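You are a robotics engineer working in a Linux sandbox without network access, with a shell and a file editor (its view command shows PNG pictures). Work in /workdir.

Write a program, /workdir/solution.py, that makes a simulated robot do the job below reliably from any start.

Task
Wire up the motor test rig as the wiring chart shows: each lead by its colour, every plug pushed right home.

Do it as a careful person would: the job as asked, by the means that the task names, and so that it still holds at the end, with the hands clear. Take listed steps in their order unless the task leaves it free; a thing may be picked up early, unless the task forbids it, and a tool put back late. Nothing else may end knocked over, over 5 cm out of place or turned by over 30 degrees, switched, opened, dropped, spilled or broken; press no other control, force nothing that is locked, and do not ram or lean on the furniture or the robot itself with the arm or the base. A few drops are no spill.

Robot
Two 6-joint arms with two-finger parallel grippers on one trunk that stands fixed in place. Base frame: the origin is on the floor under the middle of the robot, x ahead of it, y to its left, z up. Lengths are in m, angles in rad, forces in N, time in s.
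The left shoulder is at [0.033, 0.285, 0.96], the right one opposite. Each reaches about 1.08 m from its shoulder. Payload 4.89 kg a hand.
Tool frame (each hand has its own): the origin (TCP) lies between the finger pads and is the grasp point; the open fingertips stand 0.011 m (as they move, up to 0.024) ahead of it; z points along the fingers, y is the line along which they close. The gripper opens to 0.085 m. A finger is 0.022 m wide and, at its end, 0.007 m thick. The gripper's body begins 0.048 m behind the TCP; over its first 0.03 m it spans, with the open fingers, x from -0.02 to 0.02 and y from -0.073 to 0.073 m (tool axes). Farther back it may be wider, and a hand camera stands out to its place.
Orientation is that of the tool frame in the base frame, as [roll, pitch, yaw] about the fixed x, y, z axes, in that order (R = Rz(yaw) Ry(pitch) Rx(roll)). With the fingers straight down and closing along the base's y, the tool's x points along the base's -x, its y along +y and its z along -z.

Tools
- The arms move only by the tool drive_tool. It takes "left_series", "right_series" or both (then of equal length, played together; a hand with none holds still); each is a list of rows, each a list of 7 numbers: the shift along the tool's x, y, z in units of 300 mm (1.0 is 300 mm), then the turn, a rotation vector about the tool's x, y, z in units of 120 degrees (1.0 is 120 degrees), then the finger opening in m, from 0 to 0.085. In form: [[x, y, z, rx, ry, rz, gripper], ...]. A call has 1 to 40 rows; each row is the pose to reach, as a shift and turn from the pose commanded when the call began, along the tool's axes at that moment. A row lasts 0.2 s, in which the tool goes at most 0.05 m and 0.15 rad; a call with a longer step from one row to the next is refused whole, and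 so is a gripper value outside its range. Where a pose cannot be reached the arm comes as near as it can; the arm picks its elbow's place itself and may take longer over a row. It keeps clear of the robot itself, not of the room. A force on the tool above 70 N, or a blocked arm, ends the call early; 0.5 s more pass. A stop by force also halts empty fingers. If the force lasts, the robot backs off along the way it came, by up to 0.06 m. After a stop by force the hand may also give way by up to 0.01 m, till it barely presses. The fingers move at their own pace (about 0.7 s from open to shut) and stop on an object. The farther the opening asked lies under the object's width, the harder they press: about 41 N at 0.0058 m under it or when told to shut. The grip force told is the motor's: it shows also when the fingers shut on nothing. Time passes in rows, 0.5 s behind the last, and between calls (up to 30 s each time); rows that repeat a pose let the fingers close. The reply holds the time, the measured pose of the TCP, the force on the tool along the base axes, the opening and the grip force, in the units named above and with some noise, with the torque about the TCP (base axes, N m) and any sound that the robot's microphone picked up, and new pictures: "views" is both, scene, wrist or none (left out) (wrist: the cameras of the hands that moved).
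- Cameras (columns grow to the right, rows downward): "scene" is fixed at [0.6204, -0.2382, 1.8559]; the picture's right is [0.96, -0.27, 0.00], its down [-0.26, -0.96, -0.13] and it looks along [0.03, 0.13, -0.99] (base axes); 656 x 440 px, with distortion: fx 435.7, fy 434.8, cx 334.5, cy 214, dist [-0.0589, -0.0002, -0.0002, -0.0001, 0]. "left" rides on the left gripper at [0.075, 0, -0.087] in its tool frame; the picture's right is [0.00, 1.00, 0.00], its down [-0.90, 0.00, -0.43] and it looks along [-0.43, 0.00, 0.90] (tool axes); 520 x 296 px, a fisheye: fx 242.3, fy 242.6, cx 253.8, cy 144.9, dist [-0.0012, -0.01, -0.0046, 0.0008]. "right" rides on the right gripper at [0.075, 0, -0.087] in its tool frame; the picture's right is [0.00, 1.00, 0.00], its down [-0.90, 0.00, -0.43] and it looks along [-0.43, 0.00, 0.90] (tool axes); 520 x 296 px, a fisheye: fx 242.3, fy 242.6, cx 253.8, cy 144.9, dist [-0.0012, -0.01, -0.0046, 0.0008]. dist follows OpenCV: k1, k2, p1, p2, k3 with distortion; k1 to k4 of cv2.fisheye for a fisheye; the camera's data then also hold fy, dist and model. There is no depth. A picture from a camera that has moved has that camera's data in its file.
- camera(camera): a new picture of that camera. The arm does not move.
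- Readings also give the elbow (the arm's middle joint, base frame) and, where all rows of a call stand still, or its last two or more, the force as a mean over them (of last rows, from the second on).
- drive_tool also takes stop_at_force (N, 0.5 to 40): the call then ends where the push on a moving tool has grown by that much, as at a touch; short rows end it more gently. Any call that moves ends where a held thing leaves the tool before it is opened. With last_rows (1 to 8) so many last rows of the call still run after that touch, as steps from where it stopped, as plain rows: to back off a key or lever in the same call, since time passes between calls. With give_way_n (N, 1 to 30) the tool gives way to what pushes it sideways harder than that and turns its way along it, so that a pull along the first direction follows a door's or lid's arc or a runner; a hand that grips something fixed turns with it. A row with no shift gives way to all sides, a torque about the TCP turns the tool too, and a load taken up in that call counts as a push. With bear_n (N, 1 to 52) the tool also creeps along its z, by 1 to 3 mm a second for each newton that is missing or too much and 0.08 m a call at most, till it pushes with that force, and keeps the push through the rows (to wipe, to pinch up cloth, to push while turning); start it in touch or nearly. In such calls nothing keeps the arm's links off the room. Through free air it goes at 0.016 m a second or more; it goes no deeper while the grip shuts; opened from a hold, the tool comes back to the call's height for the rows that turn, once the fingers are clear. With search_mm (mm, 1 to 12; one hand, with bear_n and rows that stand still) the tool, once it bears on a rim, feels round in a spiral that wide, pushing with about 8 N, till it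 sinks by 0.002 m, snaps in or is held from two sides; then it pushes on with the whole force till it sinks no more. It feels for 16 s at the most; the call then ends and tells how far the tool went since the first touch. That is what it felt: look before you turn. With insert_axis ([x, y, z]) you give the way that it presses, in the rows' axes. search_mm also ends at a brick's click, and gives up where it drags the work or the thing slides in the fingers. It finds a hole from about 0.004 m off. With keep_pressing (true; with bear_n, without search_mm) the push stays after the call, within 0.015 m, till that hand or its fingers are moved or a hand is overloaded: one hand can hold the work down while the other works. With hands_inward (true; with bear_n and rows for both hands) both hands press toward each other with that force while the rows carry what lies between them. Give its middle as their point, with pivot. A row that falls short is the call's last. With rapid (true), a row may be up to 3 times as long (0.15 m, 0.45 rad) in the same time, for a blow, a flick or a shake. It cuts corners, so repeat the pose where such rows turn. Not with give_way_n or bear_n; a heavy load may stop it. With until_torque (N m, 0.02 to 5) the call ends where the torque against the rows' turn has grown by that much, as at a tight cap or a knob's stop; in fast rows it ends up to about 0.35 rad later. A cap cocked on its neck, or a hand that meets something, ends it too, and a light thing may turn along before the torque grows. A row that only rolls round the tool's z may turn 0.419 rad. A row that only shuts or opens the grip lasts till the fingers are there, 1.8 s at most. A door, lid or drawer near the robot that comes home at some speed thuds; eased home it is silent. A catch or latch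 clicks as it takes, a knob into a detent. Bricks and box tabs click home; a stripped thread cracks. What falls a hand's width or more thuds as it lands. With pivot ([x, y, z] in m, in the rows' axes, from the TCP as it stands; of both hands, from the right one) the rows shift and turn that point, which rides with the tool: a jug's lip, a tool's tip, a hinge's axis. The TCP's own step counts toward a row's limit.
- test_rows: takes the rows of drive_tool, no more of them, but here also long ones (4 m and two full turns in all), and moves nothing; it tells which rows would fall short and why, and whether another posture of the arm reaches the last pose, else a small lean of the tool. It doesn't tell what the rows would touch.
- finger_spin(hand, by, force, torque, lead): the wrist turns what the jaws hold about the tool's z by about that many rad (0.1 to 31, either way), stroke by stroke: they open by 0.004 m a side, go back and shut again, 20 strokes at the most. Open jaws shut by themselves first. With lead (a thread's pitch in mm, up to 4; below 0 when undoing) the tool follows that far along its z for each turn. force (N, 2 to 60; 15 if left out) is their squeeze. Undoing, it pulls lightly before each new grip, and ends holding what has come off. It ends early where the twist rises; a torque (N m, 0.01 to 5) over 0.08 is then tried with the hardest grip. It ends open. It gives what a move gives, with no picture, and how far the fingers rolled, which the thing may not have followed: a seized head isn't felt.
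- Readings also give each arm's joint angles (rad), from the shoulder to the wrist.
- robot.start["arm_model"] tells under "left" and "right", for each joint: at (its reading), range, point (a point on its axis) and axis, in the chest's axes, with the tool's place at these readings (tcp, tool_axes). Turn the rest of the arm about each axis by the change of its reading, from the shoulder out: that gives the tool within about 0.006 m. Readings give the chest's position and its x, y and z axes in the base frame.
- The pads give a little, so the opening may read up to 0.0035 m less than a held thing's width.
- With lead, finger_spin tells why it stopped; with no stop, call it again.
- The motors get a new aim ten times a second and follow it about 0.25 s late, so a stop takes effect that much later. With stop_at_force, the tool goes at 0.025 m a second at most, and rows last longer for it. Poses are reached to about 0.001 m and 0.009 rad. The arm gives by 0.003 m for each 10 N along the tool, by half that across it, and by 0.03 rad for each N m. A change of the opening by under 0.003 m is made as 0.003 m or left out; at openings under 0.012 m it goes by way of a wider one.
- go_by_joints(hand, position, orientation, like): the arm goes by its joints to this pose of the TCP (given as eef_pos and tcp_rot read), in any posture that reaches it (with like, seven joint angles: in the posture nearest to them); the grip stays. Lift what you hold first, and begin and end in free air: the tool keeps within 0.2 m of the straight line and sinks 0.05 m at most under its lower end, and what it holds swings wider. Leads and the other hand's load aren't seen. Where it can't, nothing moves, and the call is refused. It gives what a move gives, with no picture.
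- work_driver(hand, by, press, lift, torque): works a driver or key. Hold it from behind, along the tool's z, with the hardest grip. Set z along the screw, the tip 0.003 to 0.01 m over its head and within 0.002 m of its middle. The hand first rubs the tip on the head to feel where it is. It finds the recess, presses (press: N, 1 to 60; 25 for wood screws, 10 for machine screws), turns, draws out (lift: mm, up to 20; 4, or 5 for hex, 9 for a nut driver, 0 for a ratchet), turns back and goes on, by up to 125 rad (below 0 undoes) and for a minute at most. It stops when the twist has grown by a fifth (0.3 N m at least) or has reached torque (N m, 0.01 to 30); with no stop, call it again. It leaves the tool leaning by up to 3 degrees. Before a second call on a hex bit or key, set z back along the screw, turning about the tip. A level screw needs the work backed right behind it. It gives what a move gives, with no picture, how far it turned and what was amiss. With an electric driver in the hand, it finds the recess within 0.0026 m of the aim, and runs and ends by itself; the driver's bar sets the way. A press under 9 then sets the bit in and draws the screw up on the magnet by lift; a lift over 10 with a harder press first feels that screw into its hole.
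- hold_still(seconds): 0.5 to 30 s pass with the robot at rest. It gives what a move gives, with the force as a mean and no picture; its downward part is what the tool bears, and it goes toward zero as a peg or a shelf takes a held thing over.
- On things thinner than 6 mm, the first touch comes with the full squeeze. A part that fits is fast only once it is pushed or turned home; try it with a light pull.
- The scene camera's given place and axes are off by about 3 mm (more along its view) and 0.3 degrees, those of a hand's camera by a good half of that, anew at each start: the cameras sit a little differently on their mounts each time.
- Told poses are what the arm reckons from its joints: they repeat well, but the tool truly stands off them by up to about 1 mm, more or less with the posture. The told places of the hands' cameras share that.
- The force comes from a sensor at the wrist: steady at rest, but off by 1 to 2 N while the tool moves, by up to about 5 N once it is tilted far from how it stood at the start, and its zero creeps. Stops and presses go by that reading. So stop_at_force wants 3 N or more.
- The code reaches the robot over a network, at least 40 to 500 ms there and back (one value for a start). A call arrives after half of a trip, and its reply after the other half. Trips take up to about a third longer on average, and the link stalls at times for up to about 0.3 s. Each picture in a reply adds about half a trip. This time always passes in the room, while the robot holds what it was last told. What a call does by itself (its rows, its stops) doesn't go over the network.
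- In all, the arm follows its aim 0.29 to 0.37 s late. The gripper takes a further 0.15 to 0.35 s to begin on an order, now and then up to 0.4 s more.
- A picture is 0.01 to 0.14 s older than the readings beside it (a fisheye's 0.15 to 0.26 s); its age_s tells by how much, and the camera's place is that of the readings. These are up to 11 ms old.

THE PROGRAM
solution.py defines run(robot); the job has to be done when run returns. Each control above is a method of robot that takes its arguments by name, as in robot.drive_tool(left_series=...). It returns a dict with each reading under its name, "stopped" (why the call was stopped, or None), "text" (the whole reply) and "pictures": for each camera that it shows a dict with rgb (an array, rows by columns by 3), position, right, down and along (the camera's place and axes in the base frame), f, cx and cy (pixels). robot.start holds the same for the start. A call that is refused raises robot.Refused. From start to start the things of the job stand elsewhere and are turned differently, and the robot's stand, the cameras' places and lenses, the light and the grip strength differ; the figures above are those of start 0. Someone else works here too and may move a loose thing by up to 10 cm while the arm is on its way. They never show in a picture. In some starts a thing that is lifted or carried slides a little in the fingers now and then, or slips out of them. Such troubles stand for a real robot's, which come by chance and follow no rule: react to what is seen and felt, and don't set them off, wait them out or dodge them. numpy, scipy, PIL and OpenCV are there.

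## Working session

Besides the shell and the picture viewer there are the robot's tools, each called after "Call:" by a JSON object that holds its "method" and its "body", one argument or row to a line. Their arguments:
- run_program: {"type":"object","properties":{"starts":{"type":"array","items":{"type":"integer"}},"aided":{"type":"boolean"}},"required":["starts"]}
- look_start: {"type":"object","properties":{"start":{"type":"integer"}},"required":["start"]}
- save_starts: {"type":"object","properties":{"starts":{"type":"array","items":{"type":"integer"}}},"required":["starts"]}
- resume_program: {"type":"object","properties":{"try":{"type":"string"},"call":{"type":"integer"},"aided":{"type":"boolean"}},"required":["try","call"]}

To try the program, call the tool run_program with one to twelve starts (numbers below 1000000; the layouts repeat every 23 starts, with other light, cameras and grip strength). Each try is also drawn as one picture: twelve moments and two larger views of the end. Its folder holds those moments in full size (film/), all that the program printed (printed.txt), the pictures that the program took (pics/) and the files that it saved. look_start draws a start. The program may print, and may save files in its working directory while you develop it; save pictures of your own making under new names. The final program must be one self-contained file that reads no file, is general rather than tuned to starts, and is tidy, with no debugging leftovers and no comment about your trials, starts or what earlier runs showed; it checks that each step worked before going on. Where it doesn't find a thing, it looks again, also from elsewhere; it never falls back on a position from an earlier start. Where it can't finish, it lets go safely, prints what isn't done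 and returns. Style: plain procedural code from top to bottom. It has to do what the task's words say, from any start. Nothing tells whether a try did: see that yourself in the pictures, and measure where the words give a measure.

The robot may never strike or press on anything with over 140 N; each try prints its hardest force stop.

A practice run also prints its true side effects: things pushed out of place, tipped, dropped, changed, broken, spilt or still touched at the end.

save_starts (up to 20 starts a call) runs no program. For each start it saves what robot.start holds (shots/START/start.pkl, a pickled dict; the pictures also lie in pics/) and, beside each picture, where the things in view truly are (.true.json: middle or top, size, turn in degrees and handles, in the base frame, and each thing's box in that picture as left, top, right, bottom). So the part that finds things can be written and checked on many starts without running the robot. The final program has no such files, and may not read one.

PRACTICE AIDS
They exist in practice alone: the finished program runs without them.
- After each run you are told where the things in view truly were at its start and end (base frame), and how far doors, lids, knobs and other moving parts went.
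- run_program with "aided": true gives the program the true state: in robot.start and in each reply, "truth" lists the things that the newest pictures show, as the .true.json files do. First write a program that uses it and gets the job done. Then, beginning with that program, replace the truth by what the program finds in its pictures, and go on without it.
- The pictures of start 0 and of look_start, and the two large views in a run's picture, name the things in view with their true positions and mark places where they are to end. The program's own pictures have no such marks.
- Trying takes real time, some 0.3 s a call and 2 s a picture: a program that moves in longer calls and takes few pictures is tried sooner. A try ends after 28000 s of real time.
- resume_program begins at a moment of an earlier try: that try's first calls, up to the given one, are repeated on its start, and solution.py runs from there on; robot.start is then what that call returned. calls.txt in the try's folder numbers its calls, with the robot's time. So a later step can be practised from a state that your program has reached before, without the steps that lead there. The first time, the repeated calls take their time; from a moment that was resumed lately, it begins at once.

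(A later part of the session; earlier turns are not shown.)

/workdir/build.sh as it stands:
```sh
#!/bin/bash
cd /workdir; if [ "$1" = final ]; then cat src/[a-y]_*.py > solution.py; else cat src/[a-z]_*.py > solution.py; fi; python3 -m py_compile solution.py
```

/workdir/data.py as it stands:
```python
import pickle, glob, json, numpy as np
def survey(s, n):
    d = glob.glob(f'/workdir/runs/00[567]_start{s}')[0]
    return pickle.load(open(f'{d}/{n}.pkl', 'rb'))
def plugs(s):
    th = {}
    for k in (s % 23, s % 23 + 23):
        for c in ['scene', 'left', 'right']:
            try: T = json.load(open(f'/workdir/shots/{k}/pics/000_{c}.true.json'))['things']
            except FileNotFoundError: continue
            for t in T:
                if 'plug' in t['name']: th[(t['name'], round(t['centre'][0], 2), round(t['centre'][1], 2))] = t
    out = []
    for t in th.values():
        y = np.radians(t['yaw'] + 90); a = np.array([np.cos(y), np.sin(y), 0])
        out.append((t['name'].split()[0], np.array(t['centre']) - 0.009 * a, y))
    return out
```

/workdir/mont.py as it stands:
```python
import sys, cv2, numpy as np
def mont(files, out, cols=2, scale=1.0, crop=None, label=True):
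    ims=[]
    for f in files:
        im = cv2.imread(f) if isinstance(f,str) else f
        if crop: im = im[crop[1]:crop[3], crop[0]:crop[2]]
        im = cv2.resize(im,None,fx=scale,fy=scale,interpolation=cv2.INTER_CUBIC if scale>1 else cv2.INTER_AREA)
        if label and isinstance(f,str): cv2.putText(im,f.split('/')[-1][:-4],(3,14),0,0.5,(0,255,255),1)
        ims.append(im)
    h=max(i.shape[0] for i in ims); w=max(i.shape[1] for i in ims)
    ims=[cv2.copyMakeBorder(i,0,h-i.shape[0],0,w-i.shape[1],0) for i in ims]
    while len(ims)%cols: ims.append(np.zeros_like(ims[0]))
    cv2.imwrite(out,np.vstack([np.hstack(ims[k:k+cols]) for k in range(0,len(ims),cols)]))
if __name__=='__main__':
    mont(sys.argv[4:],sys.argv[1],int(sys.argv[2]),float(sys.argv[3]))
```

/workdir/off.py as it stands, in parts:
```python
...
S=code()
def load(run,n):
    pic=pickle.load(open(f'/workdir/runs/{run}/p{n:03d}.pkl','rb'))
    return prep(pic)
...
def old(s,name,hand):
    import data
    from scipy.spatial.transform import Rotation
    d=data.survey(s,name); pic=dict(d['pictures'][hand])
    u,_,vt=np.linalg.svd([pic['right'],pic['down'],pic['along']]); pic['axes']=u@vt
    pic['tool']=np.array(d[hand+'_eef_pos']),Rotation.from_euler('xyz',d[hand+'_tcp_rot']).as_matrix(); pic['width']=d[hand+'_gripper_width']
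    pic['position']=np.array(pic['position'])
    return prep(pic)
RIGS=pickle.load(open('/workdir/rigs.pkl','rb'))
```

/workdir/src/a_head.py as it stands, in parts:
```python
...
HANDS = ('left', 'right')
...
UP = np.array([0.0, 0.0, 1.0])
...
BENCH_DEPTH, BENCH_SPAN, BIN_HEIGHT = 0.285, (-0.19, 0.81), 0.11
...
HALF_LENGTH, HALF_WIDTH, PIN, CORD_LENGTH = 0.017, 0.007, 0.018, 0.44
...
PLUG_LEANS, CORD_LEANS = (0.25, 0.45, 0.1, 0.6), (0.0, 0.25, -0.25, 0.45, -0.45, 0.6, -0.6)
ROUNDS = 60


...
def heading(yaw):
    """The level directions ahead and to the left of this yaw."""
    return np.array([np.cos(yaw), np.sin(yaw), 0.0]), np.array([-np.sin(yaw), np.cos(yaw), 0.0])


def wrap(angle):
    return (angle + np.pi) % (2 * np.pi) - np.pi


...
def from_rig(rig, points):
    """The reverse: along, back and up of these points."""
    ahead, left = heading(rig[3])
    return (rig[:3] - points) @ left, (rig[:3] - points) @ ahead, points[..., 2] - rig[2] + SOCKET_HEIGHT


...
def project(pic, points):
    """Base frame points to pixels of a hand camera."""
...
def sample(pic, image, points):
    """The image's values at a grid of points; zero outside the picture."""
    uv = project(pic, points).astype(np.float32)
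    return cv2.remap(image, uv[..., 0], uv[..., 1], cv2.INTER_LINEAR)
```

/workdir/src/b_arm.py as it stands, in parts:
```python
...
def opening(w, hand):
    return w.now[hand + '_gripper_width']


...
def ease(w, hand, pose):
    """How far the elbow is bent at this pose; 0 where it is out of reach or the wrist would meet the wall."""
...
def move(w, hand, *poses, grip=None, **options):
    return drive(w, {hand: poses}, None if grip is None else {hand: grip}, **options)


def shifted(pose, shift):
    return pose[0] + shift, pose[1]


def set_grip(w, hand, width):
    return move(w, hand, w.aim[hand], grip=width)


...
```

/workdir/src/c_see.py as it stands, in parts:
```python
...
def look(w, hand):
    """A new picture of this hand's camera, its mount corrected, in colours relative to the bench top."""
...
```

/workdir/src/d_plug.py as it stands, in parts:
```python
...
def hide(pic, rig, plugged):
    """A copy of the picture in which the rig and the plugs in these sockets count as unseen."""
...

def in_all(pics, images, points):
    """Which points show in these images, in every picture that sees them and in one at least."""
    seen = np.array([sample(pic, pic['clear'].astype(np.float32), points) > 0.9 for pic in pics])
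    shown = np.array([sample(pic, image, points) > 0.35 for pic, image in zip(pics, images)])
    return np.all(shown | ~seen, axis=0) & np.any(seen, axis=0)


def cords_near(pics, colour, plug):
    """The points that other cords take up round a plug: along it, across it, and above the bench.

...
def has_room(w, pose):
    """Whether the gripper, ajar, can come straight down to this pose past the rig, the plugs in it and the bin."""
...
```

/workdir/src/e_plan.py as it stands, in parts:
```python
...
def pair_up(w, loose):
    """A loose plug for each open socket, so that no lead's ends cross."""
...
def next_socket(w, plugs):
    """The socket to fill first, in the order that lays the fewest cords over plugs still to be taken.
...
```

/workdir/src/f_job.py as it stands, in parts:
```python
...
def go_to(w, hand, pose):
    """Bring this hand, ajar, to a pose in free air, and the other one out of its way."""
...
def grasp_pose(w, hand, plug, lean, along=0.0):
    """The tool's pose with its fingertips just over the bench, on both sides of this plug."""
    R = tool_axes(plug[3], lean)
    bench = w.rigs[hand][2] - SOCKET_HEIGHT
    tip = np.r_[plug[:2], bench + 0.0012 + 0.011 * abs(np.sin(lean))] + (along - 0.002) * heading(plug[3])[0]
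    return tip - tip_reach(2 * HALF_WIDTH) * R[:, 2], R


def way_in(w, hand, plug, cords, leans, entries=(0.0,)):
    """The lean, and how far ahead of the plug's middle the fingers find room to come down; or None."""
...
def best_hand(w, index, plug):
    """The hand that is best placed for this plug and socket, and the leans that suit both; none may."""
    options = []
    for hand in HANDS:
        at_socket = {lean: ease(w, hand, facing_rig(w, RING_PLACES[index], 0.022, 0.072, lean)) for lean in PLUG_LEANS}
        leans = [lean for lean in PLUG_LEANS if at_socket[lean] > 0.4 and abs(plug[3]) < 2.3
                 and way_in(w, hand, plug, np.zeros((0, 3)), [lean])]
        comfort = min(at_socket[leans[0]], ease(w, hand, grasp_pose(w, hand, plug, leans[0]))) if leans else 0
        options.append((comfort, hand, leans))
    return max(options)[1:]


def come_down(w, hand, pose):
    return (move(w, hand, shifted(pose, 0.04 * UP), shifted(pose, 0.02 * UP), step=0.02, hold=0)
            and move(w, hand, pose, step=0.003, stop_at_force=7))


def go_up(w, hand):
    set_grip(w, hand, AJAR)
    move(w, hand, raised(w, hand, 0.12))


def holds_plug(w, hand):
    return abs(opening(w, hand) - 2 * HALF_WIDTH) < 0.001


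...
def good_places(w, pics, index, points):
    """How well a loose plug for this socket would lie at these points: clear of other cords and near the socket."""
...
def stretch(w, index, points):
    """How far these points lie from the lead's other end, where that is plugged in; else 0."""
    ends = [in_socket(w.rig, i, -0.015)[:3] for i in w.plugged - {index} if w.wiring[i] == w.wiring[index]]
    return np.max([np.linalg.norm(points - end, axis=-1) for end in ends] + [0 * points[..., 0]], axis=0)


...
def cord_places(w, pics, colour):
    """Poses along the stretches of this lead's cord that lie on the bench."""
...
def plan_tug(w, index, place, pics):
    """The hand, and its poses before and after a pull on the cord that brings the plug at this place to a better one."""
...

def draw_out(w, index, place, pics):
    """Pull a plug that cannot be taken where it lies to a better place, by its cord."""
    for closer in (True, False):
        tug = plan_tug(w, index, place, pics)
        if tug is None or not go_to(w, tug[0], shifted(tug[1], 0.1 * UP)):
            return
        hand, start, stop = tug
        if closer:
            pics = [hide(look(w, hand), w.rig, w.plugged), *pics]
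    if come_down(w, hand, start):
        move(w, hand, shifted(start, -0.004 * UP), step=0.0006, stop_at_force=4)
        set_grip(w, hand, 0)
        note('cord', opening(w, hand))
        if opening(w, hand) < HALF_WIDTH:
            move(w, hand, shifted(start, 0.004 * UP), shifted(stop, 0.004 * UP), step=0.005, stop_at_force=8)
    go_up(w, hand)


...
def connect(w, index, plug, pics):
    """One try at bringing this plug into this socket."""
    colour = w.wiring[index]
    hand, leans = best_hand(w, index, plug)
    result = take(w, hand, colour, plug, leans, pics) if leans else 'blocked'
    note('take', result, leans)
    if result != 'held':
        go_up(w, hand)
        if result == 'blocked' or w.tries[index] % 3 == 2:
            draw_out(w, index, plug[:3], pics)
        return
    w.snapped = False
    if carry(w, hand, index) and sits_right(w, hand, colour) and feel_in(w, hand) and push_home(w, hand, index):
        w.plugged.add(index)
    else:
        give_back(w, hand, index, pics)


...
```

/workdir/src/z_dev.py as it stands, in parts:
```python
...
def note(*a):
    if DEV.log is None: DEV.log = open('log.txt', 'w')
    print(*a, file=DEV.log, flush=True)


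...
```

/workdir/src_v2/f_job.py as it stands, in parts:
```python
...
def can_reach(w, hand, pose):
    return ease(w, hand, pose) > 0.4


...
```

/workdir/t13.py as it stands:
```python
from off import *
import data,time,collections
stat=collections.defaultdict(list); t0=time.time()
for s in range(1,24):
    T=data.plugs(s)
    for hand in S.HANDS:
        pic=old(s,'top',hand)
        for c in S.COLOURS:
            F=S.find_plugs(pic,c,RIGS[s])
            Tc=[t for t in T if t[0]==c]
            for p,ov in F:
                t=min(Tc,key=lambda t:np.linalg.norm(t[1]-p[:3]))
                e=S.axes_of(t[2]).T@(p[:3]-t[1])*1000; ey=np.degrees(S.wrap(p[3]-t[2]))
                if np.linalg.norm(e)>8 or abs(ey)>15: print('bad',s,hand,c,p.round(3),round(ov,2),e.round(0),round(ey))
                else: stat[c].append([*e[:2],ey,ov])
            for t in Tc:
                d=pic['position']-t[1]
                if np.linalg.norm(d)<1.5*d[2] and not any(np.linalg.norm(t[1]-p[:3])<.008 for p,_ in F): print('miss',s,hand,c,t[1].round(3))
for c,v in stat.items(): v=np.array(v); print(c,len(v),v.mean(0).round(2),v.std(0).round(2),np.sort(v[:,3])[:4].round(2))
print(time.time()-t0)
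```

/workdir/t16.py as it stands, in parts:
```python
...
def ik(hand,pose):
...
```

```bash
cd /workdir && python3 t13.py; cat > t21.py <<'E'
from off import *
import data, types, time, collections
np.set_printoptions(precision=3,suppress=True,linewidth=200)
S.note=lambda *a: print('     ',*a)
st=pickle.load(open('shots/5/start.pkl','rb'))
W=('yellow', 'red', 'red', 'black', 'green', 'yellow', 'blue', 'blue', 'black', 'green')
for s in range(1,24):
    rig=RIGS[s]
    w=types.SimpleNamespace(robot=types.SimpleNamespace(start=st),now=st,rig=rig,rigs={h:rig for h in S.HANDS},plugged=set(),wiring=W,tries=collections.Counter())
    loose=collections.defaultdict(list)
    for c,p,y in data.plugs(s): loose[c].append(np.r_[p,S.wrap(y),0])
    plugs=S.pair_up(w,loose); t=time.time()
    res={i:S.best_hand(w,i,plugs[i]) for i in sorted(plugs)}
    print(s,'first',S.next_socket(w,plugs),' '.join(f"{i}{h[0]}{l[0] if l else '--'}" for i,(h,l) in res.items()),round(time.time()-t,1))
    for i in (1,2,6):
        if not res[i][1] and (i==6 or not res[1][1] and not res[2][1]):
            pics=[S.hide(old(s,'top',h),rig,[]) for h in S.HANDS]; t=time.time()
            r=S.plan_tug(w,i,plugs[i][:3],pics); print('      plug',plugs[i],r is not None,round(time.time()-t,1))
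E
python3 t21.py
```

```text
bad 1 left black [0.894 0.023 0.748 1.838 0.   ] 0.71 [98. 58.  1.] 142
bad 1 left black [ 8.900e-01 -2.440e-01  7.480e-01  2.163e+00  1.000e-03] 0.73 [257. -86.   1.] 161
bad 1 right black [ 9.260e-01 -1.760e-01  7.480e-01 -3.127e+00 -3.000e-03] 0.64 [244. -10.   1.] -142
bad 1 right black [ 0.888 -0.027  0.748 -2.524 -0.   ] 0.8 [124.  14.   1.] -108
bad 1 right black [ 0.901 -0.017  0.748  0.777  0.   ] 0.79 [128.  29.   1.] 82
miss 1 right blue [ 0.68  -0.345  0.747]
bad 2 left black [0.89  0.028 0.747 2.063 0.   ] 0.67 [139.  57.   0.] 115
bad 2 left black [ 0.889 -0.244  0.747  2.164 -0.   ] 0.71 [ 132. -138.    0.] 123
bad 2 left black [ 0.91  -0.276  0.747 -0.98   0.   ] 0.72 [ 152. -170.    0.] -57
bad 2 right black [ 0.893 -0.024  0.747  0.484  0.   ] 0.76 [139.   5.   0.] 25
bad 3 left black [ 0.911 -0.271  0.747 -0.936 -0.   ] 0.71 [  74. -216.    0.] -66
bad 3 right black [ 0.897 -0.021  0.747  0.605  0.   ] 0.82 [113.  31.   0.] 23
miss 3 right blue [ 0.718 -0.373  0.747]
bad 4 left black [0.895 0.022 0.749 1.87  0.   ] 0.67 [127.  49.   2.] 87
bad 4 left black [ 0.893 -0.248  0.749  2.167  0.   ] 0.69 [  33. -205.    2.] 104
bad 4 right black [ 9.320e-01 -1.740e-01  7.490e-01 -3.179e+00 -3.000e-03] 0.61 [  95. -148.    2.] 158
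bad 4 right black [ 0.891 -0.026  0.749  0.535  0.   ] 0.75 [108.   5.   2.] 11
bad 4 right black [ 0.895 -0.023  0.749  0.681  0.001] 0.77 [112.   6.   2.] 19
bad 5 left black [ 0.89  -0.242  0.747  2.174 -0.   ] 0.79 [  67. -145.   -0.] 114
bad 5 left black [0.894 0.021 0.747 1.873 0.   ] 0.63 [124.  42.  -0.] 97
bad 5 right black [ 0.887 -0.025  0.747 -2.549 -0.   ] 0.79 [109.  -3.  -0.] -156
bad 6 left black [ 0.915 -0.277  0.747 -0.904  0.001] 0.7 [ 155. -209.   -0.] -55
bad 6 left black [ 8.920e-01 -2.440e-01  7.470e-01  2.217e+00 -1.000e-03] 0.71 [ 133. -175.   -0.] 124
bad 6 right black [ 0.953 -0.174  0.747 -0.095  0.003] 0.62 [ 198. -108.   -0.] -8
bad 6 right black [ 0.893 -0.027  0.747  0.525  0.001] 0.73 [145. -30.  -0.] 27
miss 6 right black [ 0.75  -0.076  0.747]
miss 6 right blue [ 0.792 -0.405  0.747]
bad 7 left black [ 0.908 -0.277  0.746 -0.894  0.001] 0.68 [  53. -217.   -1.] -77
bad 7 left black [ 0.885 -0.244  0.746  2.155 -0.   ] 0.78 [  46. -177.   -1.] 97
bad 7 left black [0.889 0.025 0.746 1.907 0.   ] 0.71 [168.  -8.  -1.] 83
bad 7 right black [ 9.290e-01 -1.740e-01  7.460e-01  3.146e+00 -3.000e-03] 0.62 [ 116. -134.   -1.] 154
bad 7 right black [ 0.887 -0.027  0.746 -2.621 -0.   ] 0.74 [143.  17.  -1.] -176
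bad 7 right black [ 0.897 -0.021  0.746  0.715  0.   ] 0.79 [155.  18.  -1.] 15
miss 7 right blue [ 0.788 -0.343  0.747]
bad 8 left black [ 0.89  -0.142  0.746  2.446 -0.003] 0.6 [100. -26.  -1.] 129
bad 8 left black [ 0.887 -0.293  0.746  2.125 -0.   ] 0.77 [  68. -174.   -1.] 111
bad 8 right black [ 9.320e-01 -2.300e-01  7.460e-01 -3.134e+00 -2.000e-03] 0.72 [ 124. -120.   -1.] 169
bad 8 right black [ 0.884  0.028  0.746 -2.147 -0.   ] 0.61 [127.  70.  -1.] -134
bad 9 left black [ 0.897  0.024  0.747 -1.1   -0.   ] 0.68 [113.  80.   0.] -69
bad 9 left black [ 0.892 -0.242  0.747  2.165  0.   ] 0.76 [  77. -115.    0.] 117
bad 9 right black [ 9.310e-01 -1.720e-01  7.470e-01 -3.127e+00 -3.000e-03] 0.62 [124. -50.   0.] 174
bad 9 right black [ 0.894 -0.025  0.747  0.406  0.   ] 0.75 [105.  31.   0.] 17
bad 10 left black [ 0.902 -0.262  0.746 -0.985 -0.   ] 0.64 [  20. -271.   -1.] -84
bad 10 right black [ 9.220e-01 -1.730e-01  7.460e-01 -3.118e+00 -3.000e-03] 0.61 [  79. -202.   -1.] 153
bad 10 right black [ 0.888 -0.025  0.746 -2.469 -0.   ] 0.74 [119. -55.  -1.] -169
miss 10 right blue [ 0.781 -0.316  0.747]
miss 10 right blue [ 0.749 -0.381  0.747]
bad 11 left black [ 0.89  -0.242  0.749  2.169 -0.   ] 0.78 [204. -96.   2.] 150
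bad 11 left black [0.894 0.022 0.749 1.873 0.   ] 0.65 [91. 71.  2.] 133
bad 11 left black [ 0.911 -0.272  0.749 -0.953  0.   ] 0.7 [ 236. -113.    2.] -29
bad 11 right black [ 9.380e-01 -1.710e-01  7.490e-01 -3.171e+00 -2.000e-03] 0.62 [215. -10.   2.] -156
bad 11 right black [ 0.898 -0.021  0.749  0.474  0.001] 0.76 [113.  34.   2.] 53
bad 11 right black [ 0.898 -0.021  0.749  0.49   0.   ] 0.77 [113.  34.   2.] 54
bad 12 left black [ 0.894 -0.248  0.748  2.156  0.   ] 0.73 [  63. -169.    1.] 102
bad 12 left black [ 0.894 -0.248  0.748  2.155 -0.   ] 0.73 [  63. -170.    1.] 101
bad 12 left black [0.896 0.02  0.748 1.814 0.   ] 0.68 [165.   2.   1.] 81
bad 12 right black [ 9.170e-01 -1.750e-01  7.480e-01 -3.042e+00 -2.000e-03] 0.68 [ 113. -111.    1.] 164
bad 12 right black [ 0.891 -0.026  0.748  0.53   0.   ] 0.75 [143. -38.   1.] 7
bad 12 right black [ 0.897 -0.019  0.748  0.77   0.   ] 0.82 [151. -34.   1.] 21
bad 13 left black [ 0.897 -0.148  0.748  2.339 -0.003] 0.62 [103. -21.   1.] 131
bad 13 left black [ 0.916  0.074  0.748 -0.196  0.001] 0.74 [133. 128.   1.] -14
bad 13 left black [ 0.888 -0.294  0.748  2.104  0.   ] 0.72 [  87. -166.    1.] 118
bad 13 right black [ 9.270e-01 -2.320e-01  7.480e-01 -3.116e+00 -2.000e-03] 0.71 [ 128. -106.    1.] 178
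bad 14 left black [ 0.896 -0.149  0.746  2.388 -0.003] 0.62 [146. -87.  -1.] 138
bad 14 left black [ 9.520e-01  7.100e-02  7.460e-01 -3.159e+00 -1.000e-03] 0.77 [202.  49.  -1.] 177
bad 14 left black [ 9.14e-01  7.40e-02  7.46e-01  3.07e+00 -2.00e-03] 0.77 [164.  53.  -1.] 174
bad 14 left blue [ 0.913 -0.14   0.746 -0.812  0.   ] 0.75 [317. 158.  -1.] -85
bad 14 right black [ 9.260e-01 -2.310e-01  7.460e-01 -3.135e+00 -1.000e-03] 0.66 [ 177. -169.   -1.] -179
bad 14 right blue [9.200e-01 1.470e-01 7.460e-01 1.431e+00 1.000e-03] 0.6 [499. 380.  -1.] 44
bad 15 left black [ 0.899 -0.15   0.745 -0.771  0.003] 0.63 [116. -64.  -2.] -56
bad 15 left black [ 8.860e-01 -2.930e-01  7.450e-01  2.103e+00  1.000e-03] 0.7 [  74. -200.   -2.] 108
bad 15 left black [ 9.01e-01  7.50e-02  7.45e-01  3.01e+00 -1.00e-03] 0.67 [166.  84.  -2.] 160
bad 15 right black [ 9.260e-01 -2.320e-01  7.450e-01 -3.109e+00 -2.000e-03] 0.74 [ 125. -150.   -2.] 170
bad 15 right black [ 0.958 -0.232  0.745 -0.01   0.001] 0.71 [ 157. -156.   -2.] -13
bad 15 right blue [0.916 0.146 0.745 0.87  0.   ] 0.62 [-178.  513.   -2.] 83
bad 16 left black [ 0.891 -0.144  0.747  2.357 -0.003] 0.68 [113.  -5.  -0.] 158
bad 16 left black [ 0.917  0.075  0.747 -0.132  0.002] 0.81 [ 51. 207.  -0.] 15
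bad 16 left black [ 9.39e-01  7.20e-02  7.47e-01 -3.16e+00 -2.00e-03] 0.76 [ 73. 213.  -0.] -158
bad 16 right black [ 0.938 -0.235  0.747 -0.004  0.002] 0.73 [191.   2.  -0.] 23
bad 16 right blue [0.923 0.15  0.747 0.846 0.   ] 0.61 [468. 436.  -0.] 22
bad 17 left black [ 8.930e-01 -2.460e-01  7.460e-01  2.193e+00 -1.000e-03] 0.68 [  79. -145.   -1.] 123
bad 17 left black [0.894 0.024 0.746 1.885 0.   ] 0.75 [93. 53. -1.] 105
bad 17 right black [ 9.310e-01 -1.710e-01  7.460e-01  3.139e+00 -3.000e-03] 0.64 [120. -72.  -1.] 177
bad 17 right black [ 0.894 -0.023  0.746  0.484  0.   ] 0.76 [91.  6. -1.] 25
miss 17 right blue [ 0.774 -0.375  0.747]
bad 18 left black [ 8.950e-01 -1.480e-01  7.470e-01  2.248e+00 -2.000e-03] 0.67 [105. -23.   0.] 134
bad 18 left black [ 0.922  0.074  0.747 -0.124  0.001] 0.74 [113. 201.   0.] -2
bad 18 left black [ 0.89  -0.3    0.747  2.1    0.   ] 0.73 [ 113. -102.    0.] 125
bad 18 right black [ 9.170e-01 -2.330e-01  7.470e-01 -3.101e+00 -3.000e-03] 0.7 [134. -33.   0.] -173
bad 18 right black [ 0.957 -0.232  0.747 -0.015  0.003] 0.68 [174. -29.   0.] 4
bad 19 left black [ 0.887 -0.294  0.746  2.107  0.   ] 0.77 [  61. -231.   -1.] 112
bad 19 right black [ 0.927 -0.234  0.746  0.019  0.002] 0.7 [ 109. -178.   -1.] -8
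bad 19 right black [ 0.957 -0.233  0.746 -0.012  0.002] 0.69 [ 140. -182.   -1.] -10
bad 20 left black [ 0.915 -0.278  0.749 -0.91   0.001] 0.69 [ 120. -129.    2.] -49
bad 20 left black [ 0.891 -0.245  0.749  2.182 -0.   ] 0.78 [ 94. -98.   2.] 128
bad 20 left black [ 0.9    0.023  0.749 -0.788 -0.   ] 0.64 [101.  85.   2.] -51
bad 20 right black [ 0.893 -0.023  0.749 -2.502 -0.   ] 0.76 [89. 40.  2.] -149
bad 20 right black [ 0.893 -0.023  0.749 -2.52  -0.   ] 0.77 [89. 40.  2.] -150
miss 20 right blue [ 0.757 -0.369  0.747]
bad 21 left black [ 0.892 -0.245  0.748  2.167  0.   ] 0.79 [  41. -191.    1.] 104
bad 21 left black [0.896 0.023 0.748 1.82  0.   ] 0.64 [137. -14.   1.] 84
bad 21 right black [ 9.190e-01 -1.770e-01  7.480e-01 -3.099e+00 -2.000e-03] 0.64 [  90. -137.    1.] 162
miss 21 right black [ 0.788 -0.079  0.747]
miss 21 right blue [ 0.788 -0.266  0.747]
miss 21 right blue [ 0.746 -0.325  0.747]
bad 22 left black [ 8.920e-01 -1.470e-01  7.460e-01  2.324e+00 -2.000e-03] 0.64 [101. -72.  -1.] 106
bad 22 left black [ 0.902 -0.158  0.746 -0.794  0.003] 0.64 [105. -87.  -1.] -73
bad 22 left black [ 8.96e-01  7.50e-02  7.46e-01  3.01e+00 -1.00e-03] 0.72 [206.  51.  -1.] 145
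bad 22 left blue [ 0.91  -0.14   0.746 -0.841 -0.   ] 0.76 [ 98. 324.  -1.] -43
bad 22 right black [ 9.230e-01 -2.320e-01  7.460e-01 -3.122e+00 -2.000e-03] 0.74 [  91. -163.   -1.] 154
bad 23 left black [ 0.933  0.016  0.747 -0.081  0.002] 0.69 [ 64. 218.   0.] 14
bad 23 left black [ 9.480e-01  1.400e-02  7.470e-01 -3.149e+00 -3.000e-03] 0.72 [ 79. 221.   0.] -161
bad 23 left black [ 8.900e-01 -1.990e-01  7.470e-01  2.176e+00 -2.000e-03] 0.69 [93.  0.  0.] 144
bad 23 left blue [ 0.9   -0.183  0.747 -0.939  0.001] 0.62 [ 84. 285.   0.] -37
bad 23 left blue [ 0.89   0.01   0.747  2.801 -0.   ] 0.69 [ 18. 466.   0.] 177
bad 23 right black [ 0.981 -0.132  0.747 -0.021  0.004] 0.62 [157.  94.   0.] 18
bad 23 right blue [0.907 0.078 0.747 0.863 0.   ] 0.7 [ 14. 536.   0.] 66
red 60 [-1.14 -0.29  0.55  0.92] [1.74 1.94 1.23 0.02] [0.85 0.87 0.87 0.88]
yellow 92 [-1.36 -0.6   1.01  0.87] [1.63 1.87 1.46 0.05] [0.7  0.71 0.72 0.74]
black 90 [-1.31 -0.42 -0.12  0.82] [1.62 1.87 1.19 0.03] [0.76 0.76 0.77 0.77]
green 92 [-1.18 -0.78 -0.84  0.89] [1.68 1.92 1.41 0.04] [0.75 0.76 0.77 0.79]
blue 52 [-1.07 -0.99 -1.03  0.91] [1.52 1.87 0.97 0.02] [0.85 0.88 0.88 0.88]
31.46070909500122
1 first 2 0l0.25 1l0.25 2l0.25 3l0.25 4r0.25 5r0.25 6r0.25 7r0.1 8r0.25 9r0.25 0.5
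2 first 8 0l0.25 1l0.25 2l0.25 3l0.25 4r0.25 5r0.25 6r0.25 7r-- 8r0.25 9r0.25 0.5
3 first 9 0l0.25 1l0.25 2l0.25 3l0.25 4r0.25 5r0.25 6r0.25 7r-- 8r0.25 9r0.25 0.5
4 first 3 0l0.25 1r-- 2l0.25 3l0.25 4r0.25 5r0.25 6r0.25 7r0.25 8r0.25 9r0.25 0.5
5 first 9 0l0.25 1l0.25 2l0.25 3l0.25 4r0.25 5r0.25 6r-- 7r-- 8r0.25 9r0.25 0.5
      tug right 0.25 [ 0.737 -0.435  0.747 -0.396 -0.   ] [ 0.706 -0.319  0.747]
      plug [ 0.813 -0.428  0.747  0.279  0.   ] True 0.1
6 first 9 0l0.25 1l0.25 2l0.25 3l0.25 4r0.25 5r0.25 6r0.25 7r0.45 8r0.25 9r0.25 0.5
7 first 5 0l0.25 1l0.25 2l0.25 3l0.25 4r0.25 5r0.25 6r0.25 7r0.25 8r0.25 9r0.25 0.6
8 first 5 0l0.25 1l0.25 2l0.25 3r0.25 4r0.25 5r0.25 6r0.25 7r0.25 8r0.25 9r0.25 0.5
9 first 0 0l0.25 1l0.25 2l0.25 3l0.25 4r0.25 5r0.25 6r0.25 7r-- 8r0.25 9r0.25 0.5
10 first 8 0l0.25 1l0.45 2l0.25 3l0.25 4r0.25 5r0.25 6r0.25 7r0.25 8r0.25 9r0.25 0.5
11 first 9 0l0.25 1r-- 2l0.25 3l0.25 4r0.25 5r0.25 6r0.25 7r0.25 8r0.25 9r0.25 0.5
12 first 9 0l0.25 1l0.25 2l0.25 3l0.25 4r0.25 5r0.25 6r-- 7r-- 8r0.25 9r0.25 0.5
      tug right 0.0 [ 0.674 -0.405  0.748  1.258  0.   ] [ 0.614 -0.301  0.748]
      plug [ 0.854 -0.429  0.747 -0.349  0.   ] True 0.1
13 first 8 0l0.25 1r-- 2l0.25 3r0.25 4r0.25 5r0.25 6r0.25 7r0.25 8r0.25 9r0.25 0.5
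14 first 9 0l0.25 1l0.25 2l0.25 3r0.25 4r0.25 5r0.25 6r0.1 7r-- 8r0.25 9r0.25 0.5
15 first 6 0l0.25 1l0.25 2l0.25 3r0.25 4r0.25 5r0.25 6r0.25 7r0.25 8r0.25 9r0.25 0.6
16 first 3 0l0.25 1l0.25 2l0.25 3r0.25 4r0.25 5r0.25 6r0.25 7r-- 8r0.25 9r0.25 0.5
17 first 0 0l0.25 1l0.25 2l0.25 3l0.25 4r0.25 5r0.25 6r0.25 7r-- 8r0.25 9r0.25 0.5
18 first 9 0l0.25 1r-- 2l0.25 3r0.25 4r0.25 5r0.25 6r-- 7r-- 8r0.25 9r0.25 0.5
      plug [ 0.798 -0.489  0.747  0.681  0.   ] False 0.3
19 first 3 0l0.25 1l0.25 2l0.25 3r0.25 4r0.25 5r0.25 6r0.25 7r-- 8r0.25 9r0.25 0.6
20 first 0 0l0.25 1l0.25 2l0.25 3l0.25 4r0.25 5r0.25 6r0.25 7r0.25 8r0.25 9r0.25 0.5
21 first 3 0l0.25 1r-- 2l0.25 3l0.25 4r0.25 5r0.25 6r0.25 7r0.25 8r0.25 9r0.25 0.6
22 first 3 0l0.25 1l0.25 2l0.25 3r0.25 4r0.25 5r0.25 6r0.25 7r-- 8r0.25 9r0.25 0.6
23 first 4 0l0.25 1l0.25 2l0.25 3r0.25 4r0.25 5r0.25 6r0.25 7r0.25 8r0.25 9r0.25 0.5
```

```bash
cd /workdir && cat > t22.py <<'E'
from off import *
from mont import mont
import data, types, time, collections
st=pickle.load(open('shots/5/start.pkl','rb'))
W=('yellow', 'red', 'red', 'black', 'green', 'yellow', 'blue', 'blue', 'black', 'green')
ims=[]
for s in (18,14,12,13):
    rig=RIGS[s]; c='blue' if s!=13 else 'red'; h='right' if s!=13 else 'left'
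    w=types.SimpleNamespace(robot=types.SimpleNamespace(start=st),now=st,rig=rig,rigs={h:rig for h in S.HANDS},plugged=set(),wiring=W,tries=collections.Counter())
    pics=[S.hide(old(s,'top',k),rig,[]) for k in S.HANDS]
    pic=pics[h=='right']; im=cv2.resize(pic['rgb'][...,::-1],None,fx=3,fy=3,interpolation=cv2.INTER_CUBIC)
    for hold in S.cord_places(w,pics,c)[::3]:
        way=S.way_in(w,h,hold,S.cords_near(pics,c,hold),S.CORD_LEANS)
        cv2.circle(im,tuple((S.project(pic,hold[:3])*3+1).astype(int)),2,(0,255,0) if way else (0,255,255),-1)
    ims.append(im[:700,:700] if h=='right' else im[:700,-700:])
mont(ims,'tmp/a.png',2,0.8)
E
python3 t22.py
```

```text
(no output)
```

View /workdir/tmp/a.png

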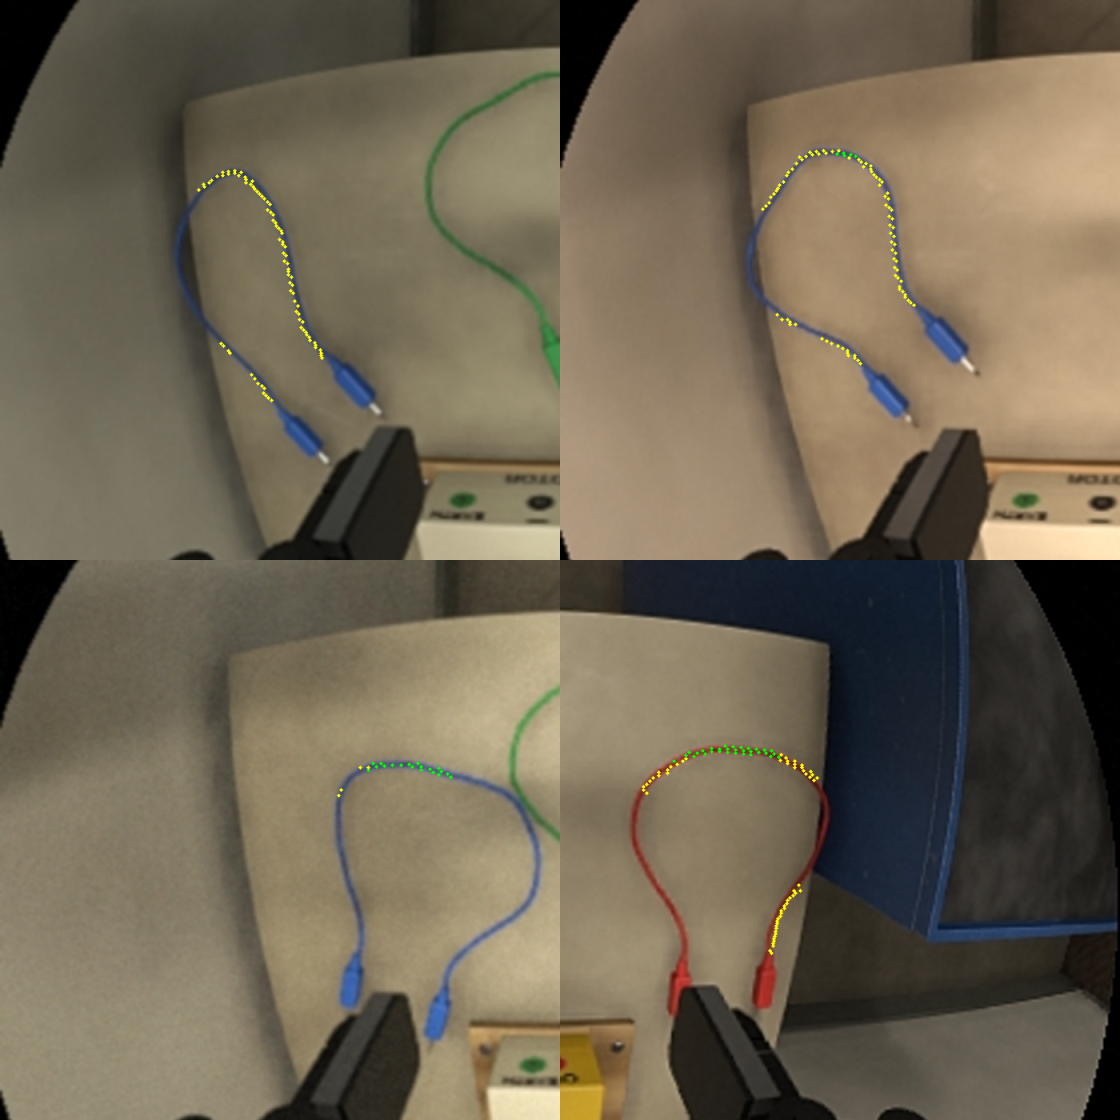

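```bash
cd /workdir && cat > sub.py <<'E'
def sub(path, old, new):
    path='/workdir/src/'+path
    s=open(path).read()
    assert s.count(old)==1, (path, s.count(old), old)
    open(path,'w').write(s.replace(old,new))
def redo(path, name, new):
    """replace a whole top-level function"""
    import re
    path='/workdir/src/'+path
    s=open(path).read()
    m=re.search(r'^def '+name+r'\(.*?(?=^def |^# ---|\Z)', s, re.S|re.M)
    assert m, name
    open(path,'w').write(s[:m.start()]+(new.strip('\n')+'\n\n\n' if new.strip() else '')+s[m.end():])
E
python3 - <<'E'
from sub import *
redo('d_plug.py','in_all','''
def in_all(pics, images, points):
    """Which points show in the image of the nearest camera that sees them, and about there in the others' too."""
    seen = np.array([sample(pic, pic['clear'].astype(np.float32), points) > 0.9 for pic in pics])
    far = np.array([np.linalg.norm(points - pic['position'], axis=-1) for pic in pics]) + 10 * ~seen
    exact = np.array([sample(pic, image, points) > 0.35 for pic, image in zip(pics, images)])
    about = np.array([sample(pic, cv2.dilate(image, np.ones((3, 3))), points) > 0.25 for pic, image in zip(pics, images)])
    return np.any(seen, axis=0) & np.all(np.where(far == far.min(axis=0), exact, about | ~seen), axis=0)
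''')
redo('f_job.py','plan_tug','''
def plan_tug(w, index, place, pics, plug):
    """The hand, and its poses before and after a pull that brings the plug at this place to a better one.

    The hold is on the cord, the nearer to the place the better, or on the plug itself if that is given.
    """
    colour = w.wiring[index]
    holds = cord_places(w, pics, colour)
    far = np.linalg.norm(holds[:, :3] - place, axis=1)
    holds = [holds[k] for k in np.argsort(far) if 0.045 + 0.015 * (w.tries[index] % 4) < far[k] < 0.3][::4]
    pulls = np.array([r * heading(a)[0] for r in (0.05, 0.08, 0.12) for a in np.arange(24) * np.pi / 12])
    for hold in holds if plug is None else [plug, *holds]:
        cords = cords_near(pics, colour, hold)
        ways = [(hand, way_in(w, hand, hold, cords, CORD_LEANS)) for hand in HANDS]
        ways = sorted((abs(way[0]), -ease(w, hand, grasp_pose(w, hand, hold, way[0])), hand, way[0])
                      for hand, way in ways if way)
        if not ways:
            continue
        hand, lean = ways[0][2:]
        ends, far = hold[:3] + pulls, np.linalg.norm(hold[:3] - place)
        taut = np.linalg.norm(place - ends, axis=1)
        score = good_places(w, pics, index, ends + (place - ends) * (far / taut)[:, None])
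        back = from_rig(w.rig, ends)[1]
        fit = (taut > far + 0.04) & (back > 0.09) & (back < BENCH_DEPTH - 0.02) & (
            stretch(w, index, ends) <= max(stretch(w, index, hold[:3]), CORD_LENGTH - 0.04 - far))
        for end in ends[fit][np.argsort(-score[fit])]:
            path = [grasp_pose(w, hand, np.r_[p, hold[3:]], lean) for p in np.linspace(hold[:3], end, 5)]
            if all(has_room(w, pose) for pose in path) and can_reach(w, hand, path[-1]):
                note('tug', hand, lean, hold.round(3), end.round(3), round(far, 3))
                return hand, path[0], path[-1]
    return None
''')
redo('f_job.py','draw_out','''
def draw_out(w, index, place, pics, plug=None):
    """Pull a plug that cannot be taken where it lies to a better place."""
    for closer in (True, False):
        tug = plan_tug(w, index, place, pics, plug)
        if tug is None or not go_to(w, tug[0], shifted(tug[1], 0.1 * UP)):
            return
        hand, start, stop = tug
        if closer:
            pics = [hide(look(w, hand), w.rig, w.plugged), *pics]
    if come_down(w, hand, start):
        move(w, hand, shifted(start, -0.004 * UP), step=0.0006, stop_at_force=4)
        set_grip(w, hand, 0)
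        note('cord', opening(w, hand))
        if opening(w, hand) < HALF_WIDTH or plug is not None and holds_plug(w, hand):
            move(w, hand, shifted(start, 0.004 * UP), shifted(stop, 0.004 * UP), step=0.005, stop_at_force=8)
    go_up(w, hand)
''')
sub('f_job.py','''    if result != 'held':
        go_up(w, hand)
        if result == 'blocked' or w.tries[index] % 3 == 2:
            draw_out(w, index, plug[:3], pics)
        return
''','''    if result != 'held':
        go_up(w, hand)
        if result == 'blocked' or w.tries[index] % 3 == 2:
            by_its_body = not leans and abs(plug[3]) < 1.5 and w.tries[index] % 2 == 0
            draw_out(w, index, plug[:3], pics, plug if by_its_body else None)
        return
''')
E
sed -i 's/r=S.plan_tug(w,i,plugs\[i\]\[:3\],pics)/r=S.plan_tug(w,i,plugs[i][:3],pics,plugs[i])/; s/for i in (1,2,6):/for i in (1,2,6,7):/; s/if not res\[i\]\[1\] and .*:$/if not res[i][1]:/; s/^    print(s,.first.*$/    print(s)/' t21.py && python3 t21.py | grep -v plug | tr -s ' ' | tr '\n' ' ' | sed 's/ tug/\n tug/g' | cut -c1-120; python3 t22.py; ./build.sh
```

```text
1 2 
 tug right 0.0 [ 0.664 -0.407 0.747 -0.316 -0. ] [ 0.604 -0.304 0.747] 0.111 3 
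 tug right 0.0 [ 0.633 -0.402 0.747 -0.057 -0. ] [ 0.602 -0.286 0.747] 0.13 4 5 
 tug right 0.25 [ 0.737 -0.435 0.747 -0.387 -0. ] [ 0.706 -0.319 0.747] 0.076 
 tug right 0.25 [ 0.725 -0.431 0.747 -0.371 -0. ] [ 0.665 -0.327 0.747] 0.127 6 7 8 9 
 tug right 0.0 [ 0.651 -0.386 0.747 -0.043 -0. ] [ 0.62 -0.27 0.747] 0.149 10 11 
 tug left 0.0 [ 0.625 0.295 0.749 -1.005 -0. ] [0.625 0.175 0.749] 0.184 12 
 tug right 0.25 [ 0.804 -0.408 0.748 -0.816 -0. ] [ 0.719 -0.324 0.748] 0.054 
 tug right 0.25 [ 0.804 -0.408 0.748 -0.816 -0. ] [ 0.744 -0.305 0.748] 0.092 13 
 tug left 0.0 [0.755 0.275 0.748 0.766 0. ] [0.695 0.171 0.748] 0.121 14 15 16 17 18 
 tug left 0.0 [0.74 0.245 0.747 0.266 0. ] [0.709 0.129 0.747] 0.098 19 20 21 
 tug left 0.0 [0.746 0.305 0.748 0.827 0. ] [0.715 0.189 0.748] 0.101 22 
 tug right 0.0 [ 0.716 -0.438 0.746 -0.657 -0. ] [ 0.685 -0.322 0.746] 0.106 23 
```

```bash
cd /workdir && cat > t23.py <<'E'
from off import *
import data, types, time, collections
from t16 import ik
st=pickle.load(open('shots/5/start.pkl','rb'))
W=('yellow', 'red', 'red', 'black', 'green', 'yellow', 'blue', 'blue', 'black', 'green')
for s,i in ((18,6),(18,7),(14,7),(16,7),(17,7),(19,7),(5,6),(2,7)):
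    rig=RIGS[s]
    w=types.SimpleNamespace(robot=types.SimpleNamespace(start=st),now=st,rig=rig,rigs={h:rig for h in S.HANDS},plugged=set(),wiring=W,tries=collections.Counter())
    loose=collections.defaultdict(list)
    for c,p,y in data.plugs(s): loose[c].append(np.r_[p,S.wrap(y),0])
    plug=S.pair_up(w,loose)[i]
    out=[]
    for lean in (0.25,0,-.25,-.45,-.6):
        pose=S.grasp_pose(w,'right',plug,lean,-0.012); j,P=ik('right',pose)
        out.append(f"{lean}: room {int(S.has_room(w,pose))} el {j[3]:.2f} s {S.from_rig(rig,P[4])[0]:.3f}")
    print(s,i,np.round(S.from_rig(rig,plug[:3])[:2],2),round(plug[3],2),' | '.join(out))
E
python3 t23.py
```

```text
Traceback (most recent call last):
  File "/workdir/t23.py", line 14, in <module>
    pose=S.grasp_pose(w,'right',plug,lean,-0.012); j,P=ik('right',pose)
                                                       ~~^^^^^^^^^^^^^^
  File "/workdir/t16.py", line 11, in ik
    p,R,J=S.arm_pose(w,hand,joints)
    ^^^^^
ValueError: too many values to unpack (expected 3)
```

```bash
cd /workdir && sed -i 's/p,R,J=S.arm_pose/p,R,J,_=S.arm_pose/' t16.py && python3 t23.py
```

```text
18 6 [0.69 0.06] 0.68 0.25: room 1 el 1.58 s 0.818 | 0: room 1 el 1.42 s 0.788 | -0.25: room 1 el 1.21 s 0.756 | -0.45: room 0 el 1.02 s 0.731 | -0.6: room 0 el 0.85 s 0.714
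18 7 [0.74 0.02] 0.68 0.25: room 1 el 1.38 s 0.868 | 0: room 1 el 1.21 s 0.836 | -0.25: room 1 el 0.98 s 0.805 | -0.45: room 0 el 0.75 s 0.780 | -0.6: room 0 el 0.53 s 0.763
14 7 [0.71 0.06] 0.66 0.25: room 1 el 1.54 s 0.842 | 0: room 1 el 1.37 s 0.812 | -0.25: room 1 el 1.17 s 0.781 | -0.45: room 1 el 0.97 s 0.757 | -0.6: room 0 el 0.79 s 0.740
16 7 [0.71 0.12] 0.47 0.25: room 1 el 1.81 s 0.823 | 0: room 1 el 1.63 s 0.803 | -0.25: room 1 el 1.43 s 0.783 | -0.45: room 1 el 1.24 s 0.767 | -0.6: room 1 el 1.08 s 0.756
17 7 [0.69 0.06] 0.44 0.25: room 1 el 1.62 s 0.816 | 0: room 1 el 1.41 s 0.796 | -0.25: room 1 el 1.15 s 0.775 | -0.45: room 0 el 0.90 s 0.758 | -0.6: room 0 el 0.65 s 0.747
19 7 [0.69 0.14] 0.68 0.25: room 1 el 1.82 s 0.818 | 0: room 1 el 1.68 s 0.789 | -0.25: room 1 el 1.51 s 0.759 | -0.45: room 1 el 1.36 s 0.735 | -0.6: room 1 el 1.23 s 0.718
5 6 [0.67 0.05] 0.28 0.25: room 1 el 1.61 s 0.795 | 0: room 1 el 1.38 s 0.782 | -0.25: room 1 el 1.10 s 0.769 | -0.45: room 0 el 0.80 s 0.759 | -0.6: room 0 el 0.49 s 0.752
2 7 [0.71 0.1 ] 0.3 0.25: room 1 el 1.79 s 0.825 | 0: room 1 el 1.58 s 0.813 | -0.25: room 1 el 1.34 s 0.800 | -0.45: room 1 el 1.11 s 0.791 | -0.6: room 1 el 0.91 s 0.784
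```

```bash
cd /workdir && python3 - <<'E'
from sub import *
sub('f_job.py',"        cords = cords_near(pics, colour, hold)\n","        cords = cords_near(pics, colour, hold) if len(pics) > len(HANDS) else NO_CORDS\n")
sub('f_job.py',"way_in(w, hand, plug, np.zeros((0, 3)), [lean])","way_in(w, hand, plug, NO_CORDS, [lean])")
sub('f_job.py',"or on the plug itself if that is given.\n","or on the plug itself if that is given.\n    Other cords round the hold are heeded once the pictures include a close one.\n")
sub('a_head.py',"ROUNDS = 60\n","NO_CORDS = np.zeros((0, 3))\nROUNDS = 60\n")
E
python3 t21.py | grep -v plug | tr -s ' ' | tr '\n' ' ' | sed 's/ tug/\n tug/g' | cut -c1-120; ./build.sh
```

```text
1 2 
 tug right -0.6 [ 0.71 -0.487 0.747 0.551 0. ] [ 0.625 -0.403 0.747] 0.052 3 
 tug right -0.25 [ 0.759 -0.432 0.747 0.611 0. ] [ 0.728 -0.316 0.747] 0.0 4 
 tug left -0.25 [ 0.724 0.351 0.747 -0.576 0. ] [0.756 0.235 0.747] 0.0 5 
 tug right -0.25 [ 0.813 -0.428 0.747 0.279 0. ] [ 0.753 -0.325 0.747] 0.0 
 tug right 0.6 [ 0.763 -0.443 0.747 -0.102 -0. ] [ 0.732 -0.327 0.747] 0.089 6 7 8 9 
 tug right -0.45 [ 0.787 -0.45 0.747 0.349 0. ] [ 0.727 -0.346 0.747] 0.0 10 11 
 tug left 0.0 [ 0.8 0.35 0.747 -0.262 0. ] [0.74 0.246 0.747] 0.0 12 
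 tug right 0.25 [ 0.806 -0.412 0.748 -0.767 -0. ] [ 0.721 -0.328 0.748] 0.05 
 tug right 0.25 [ 0.806 -0.412 0.748 -0.767 -0. ] [ 0.746 -0.309 0.748] 0.087 13 
 tug left 0.0 [0.755 0.275 0.748 0.766 0. ] [0.695 0.171 0.748] 0.121 14 
 tug right -0.45 [ 0.806 -0.517 0.747 0.663 0. ] [ 0.721 -0.432 0.747] 0.0 15 16 
 tug right -0.45 [ 0.736 -0.515 0.747 0.471 0. ] [ 0.736 -0.395 0.747] 0.0 17 
 tug right -0.25 [ 0.805 -0.44 0.747 0.436 0. ] [ 0.745 -0.336 0.747] 0.0 18 
 tug left -0.25 [ 0.811 0.313 0.747 -0.192 0. ] [0.751 0.209 0.747] 0.0 
 tug right -0.25 [ 0.798 -0.489 0.747 0.681 0. ] [ 0.758 -0.419 0.747] 0.0 
 tug right -0.25 [ 0.771 -0.513 0.747 0.691 0. ] [ 0.711 -0.409 0.747] 0.078 19 
 tug right -0.25 [ 0.723 -0.496 0.747 0.681 0. ] [ 0.723 -0.376 0.747] 0.0 20 21 
 tug left 0.0 [0.774 0.325 0.748 0.382 0. ] [0.743 0.21 0.748] 0.075 22 
 tug right -0.6 [ 0.71 -0.53 0.746 0.418 0. ] [ 0.679 -0.414 0.746] 0.067 23 
```

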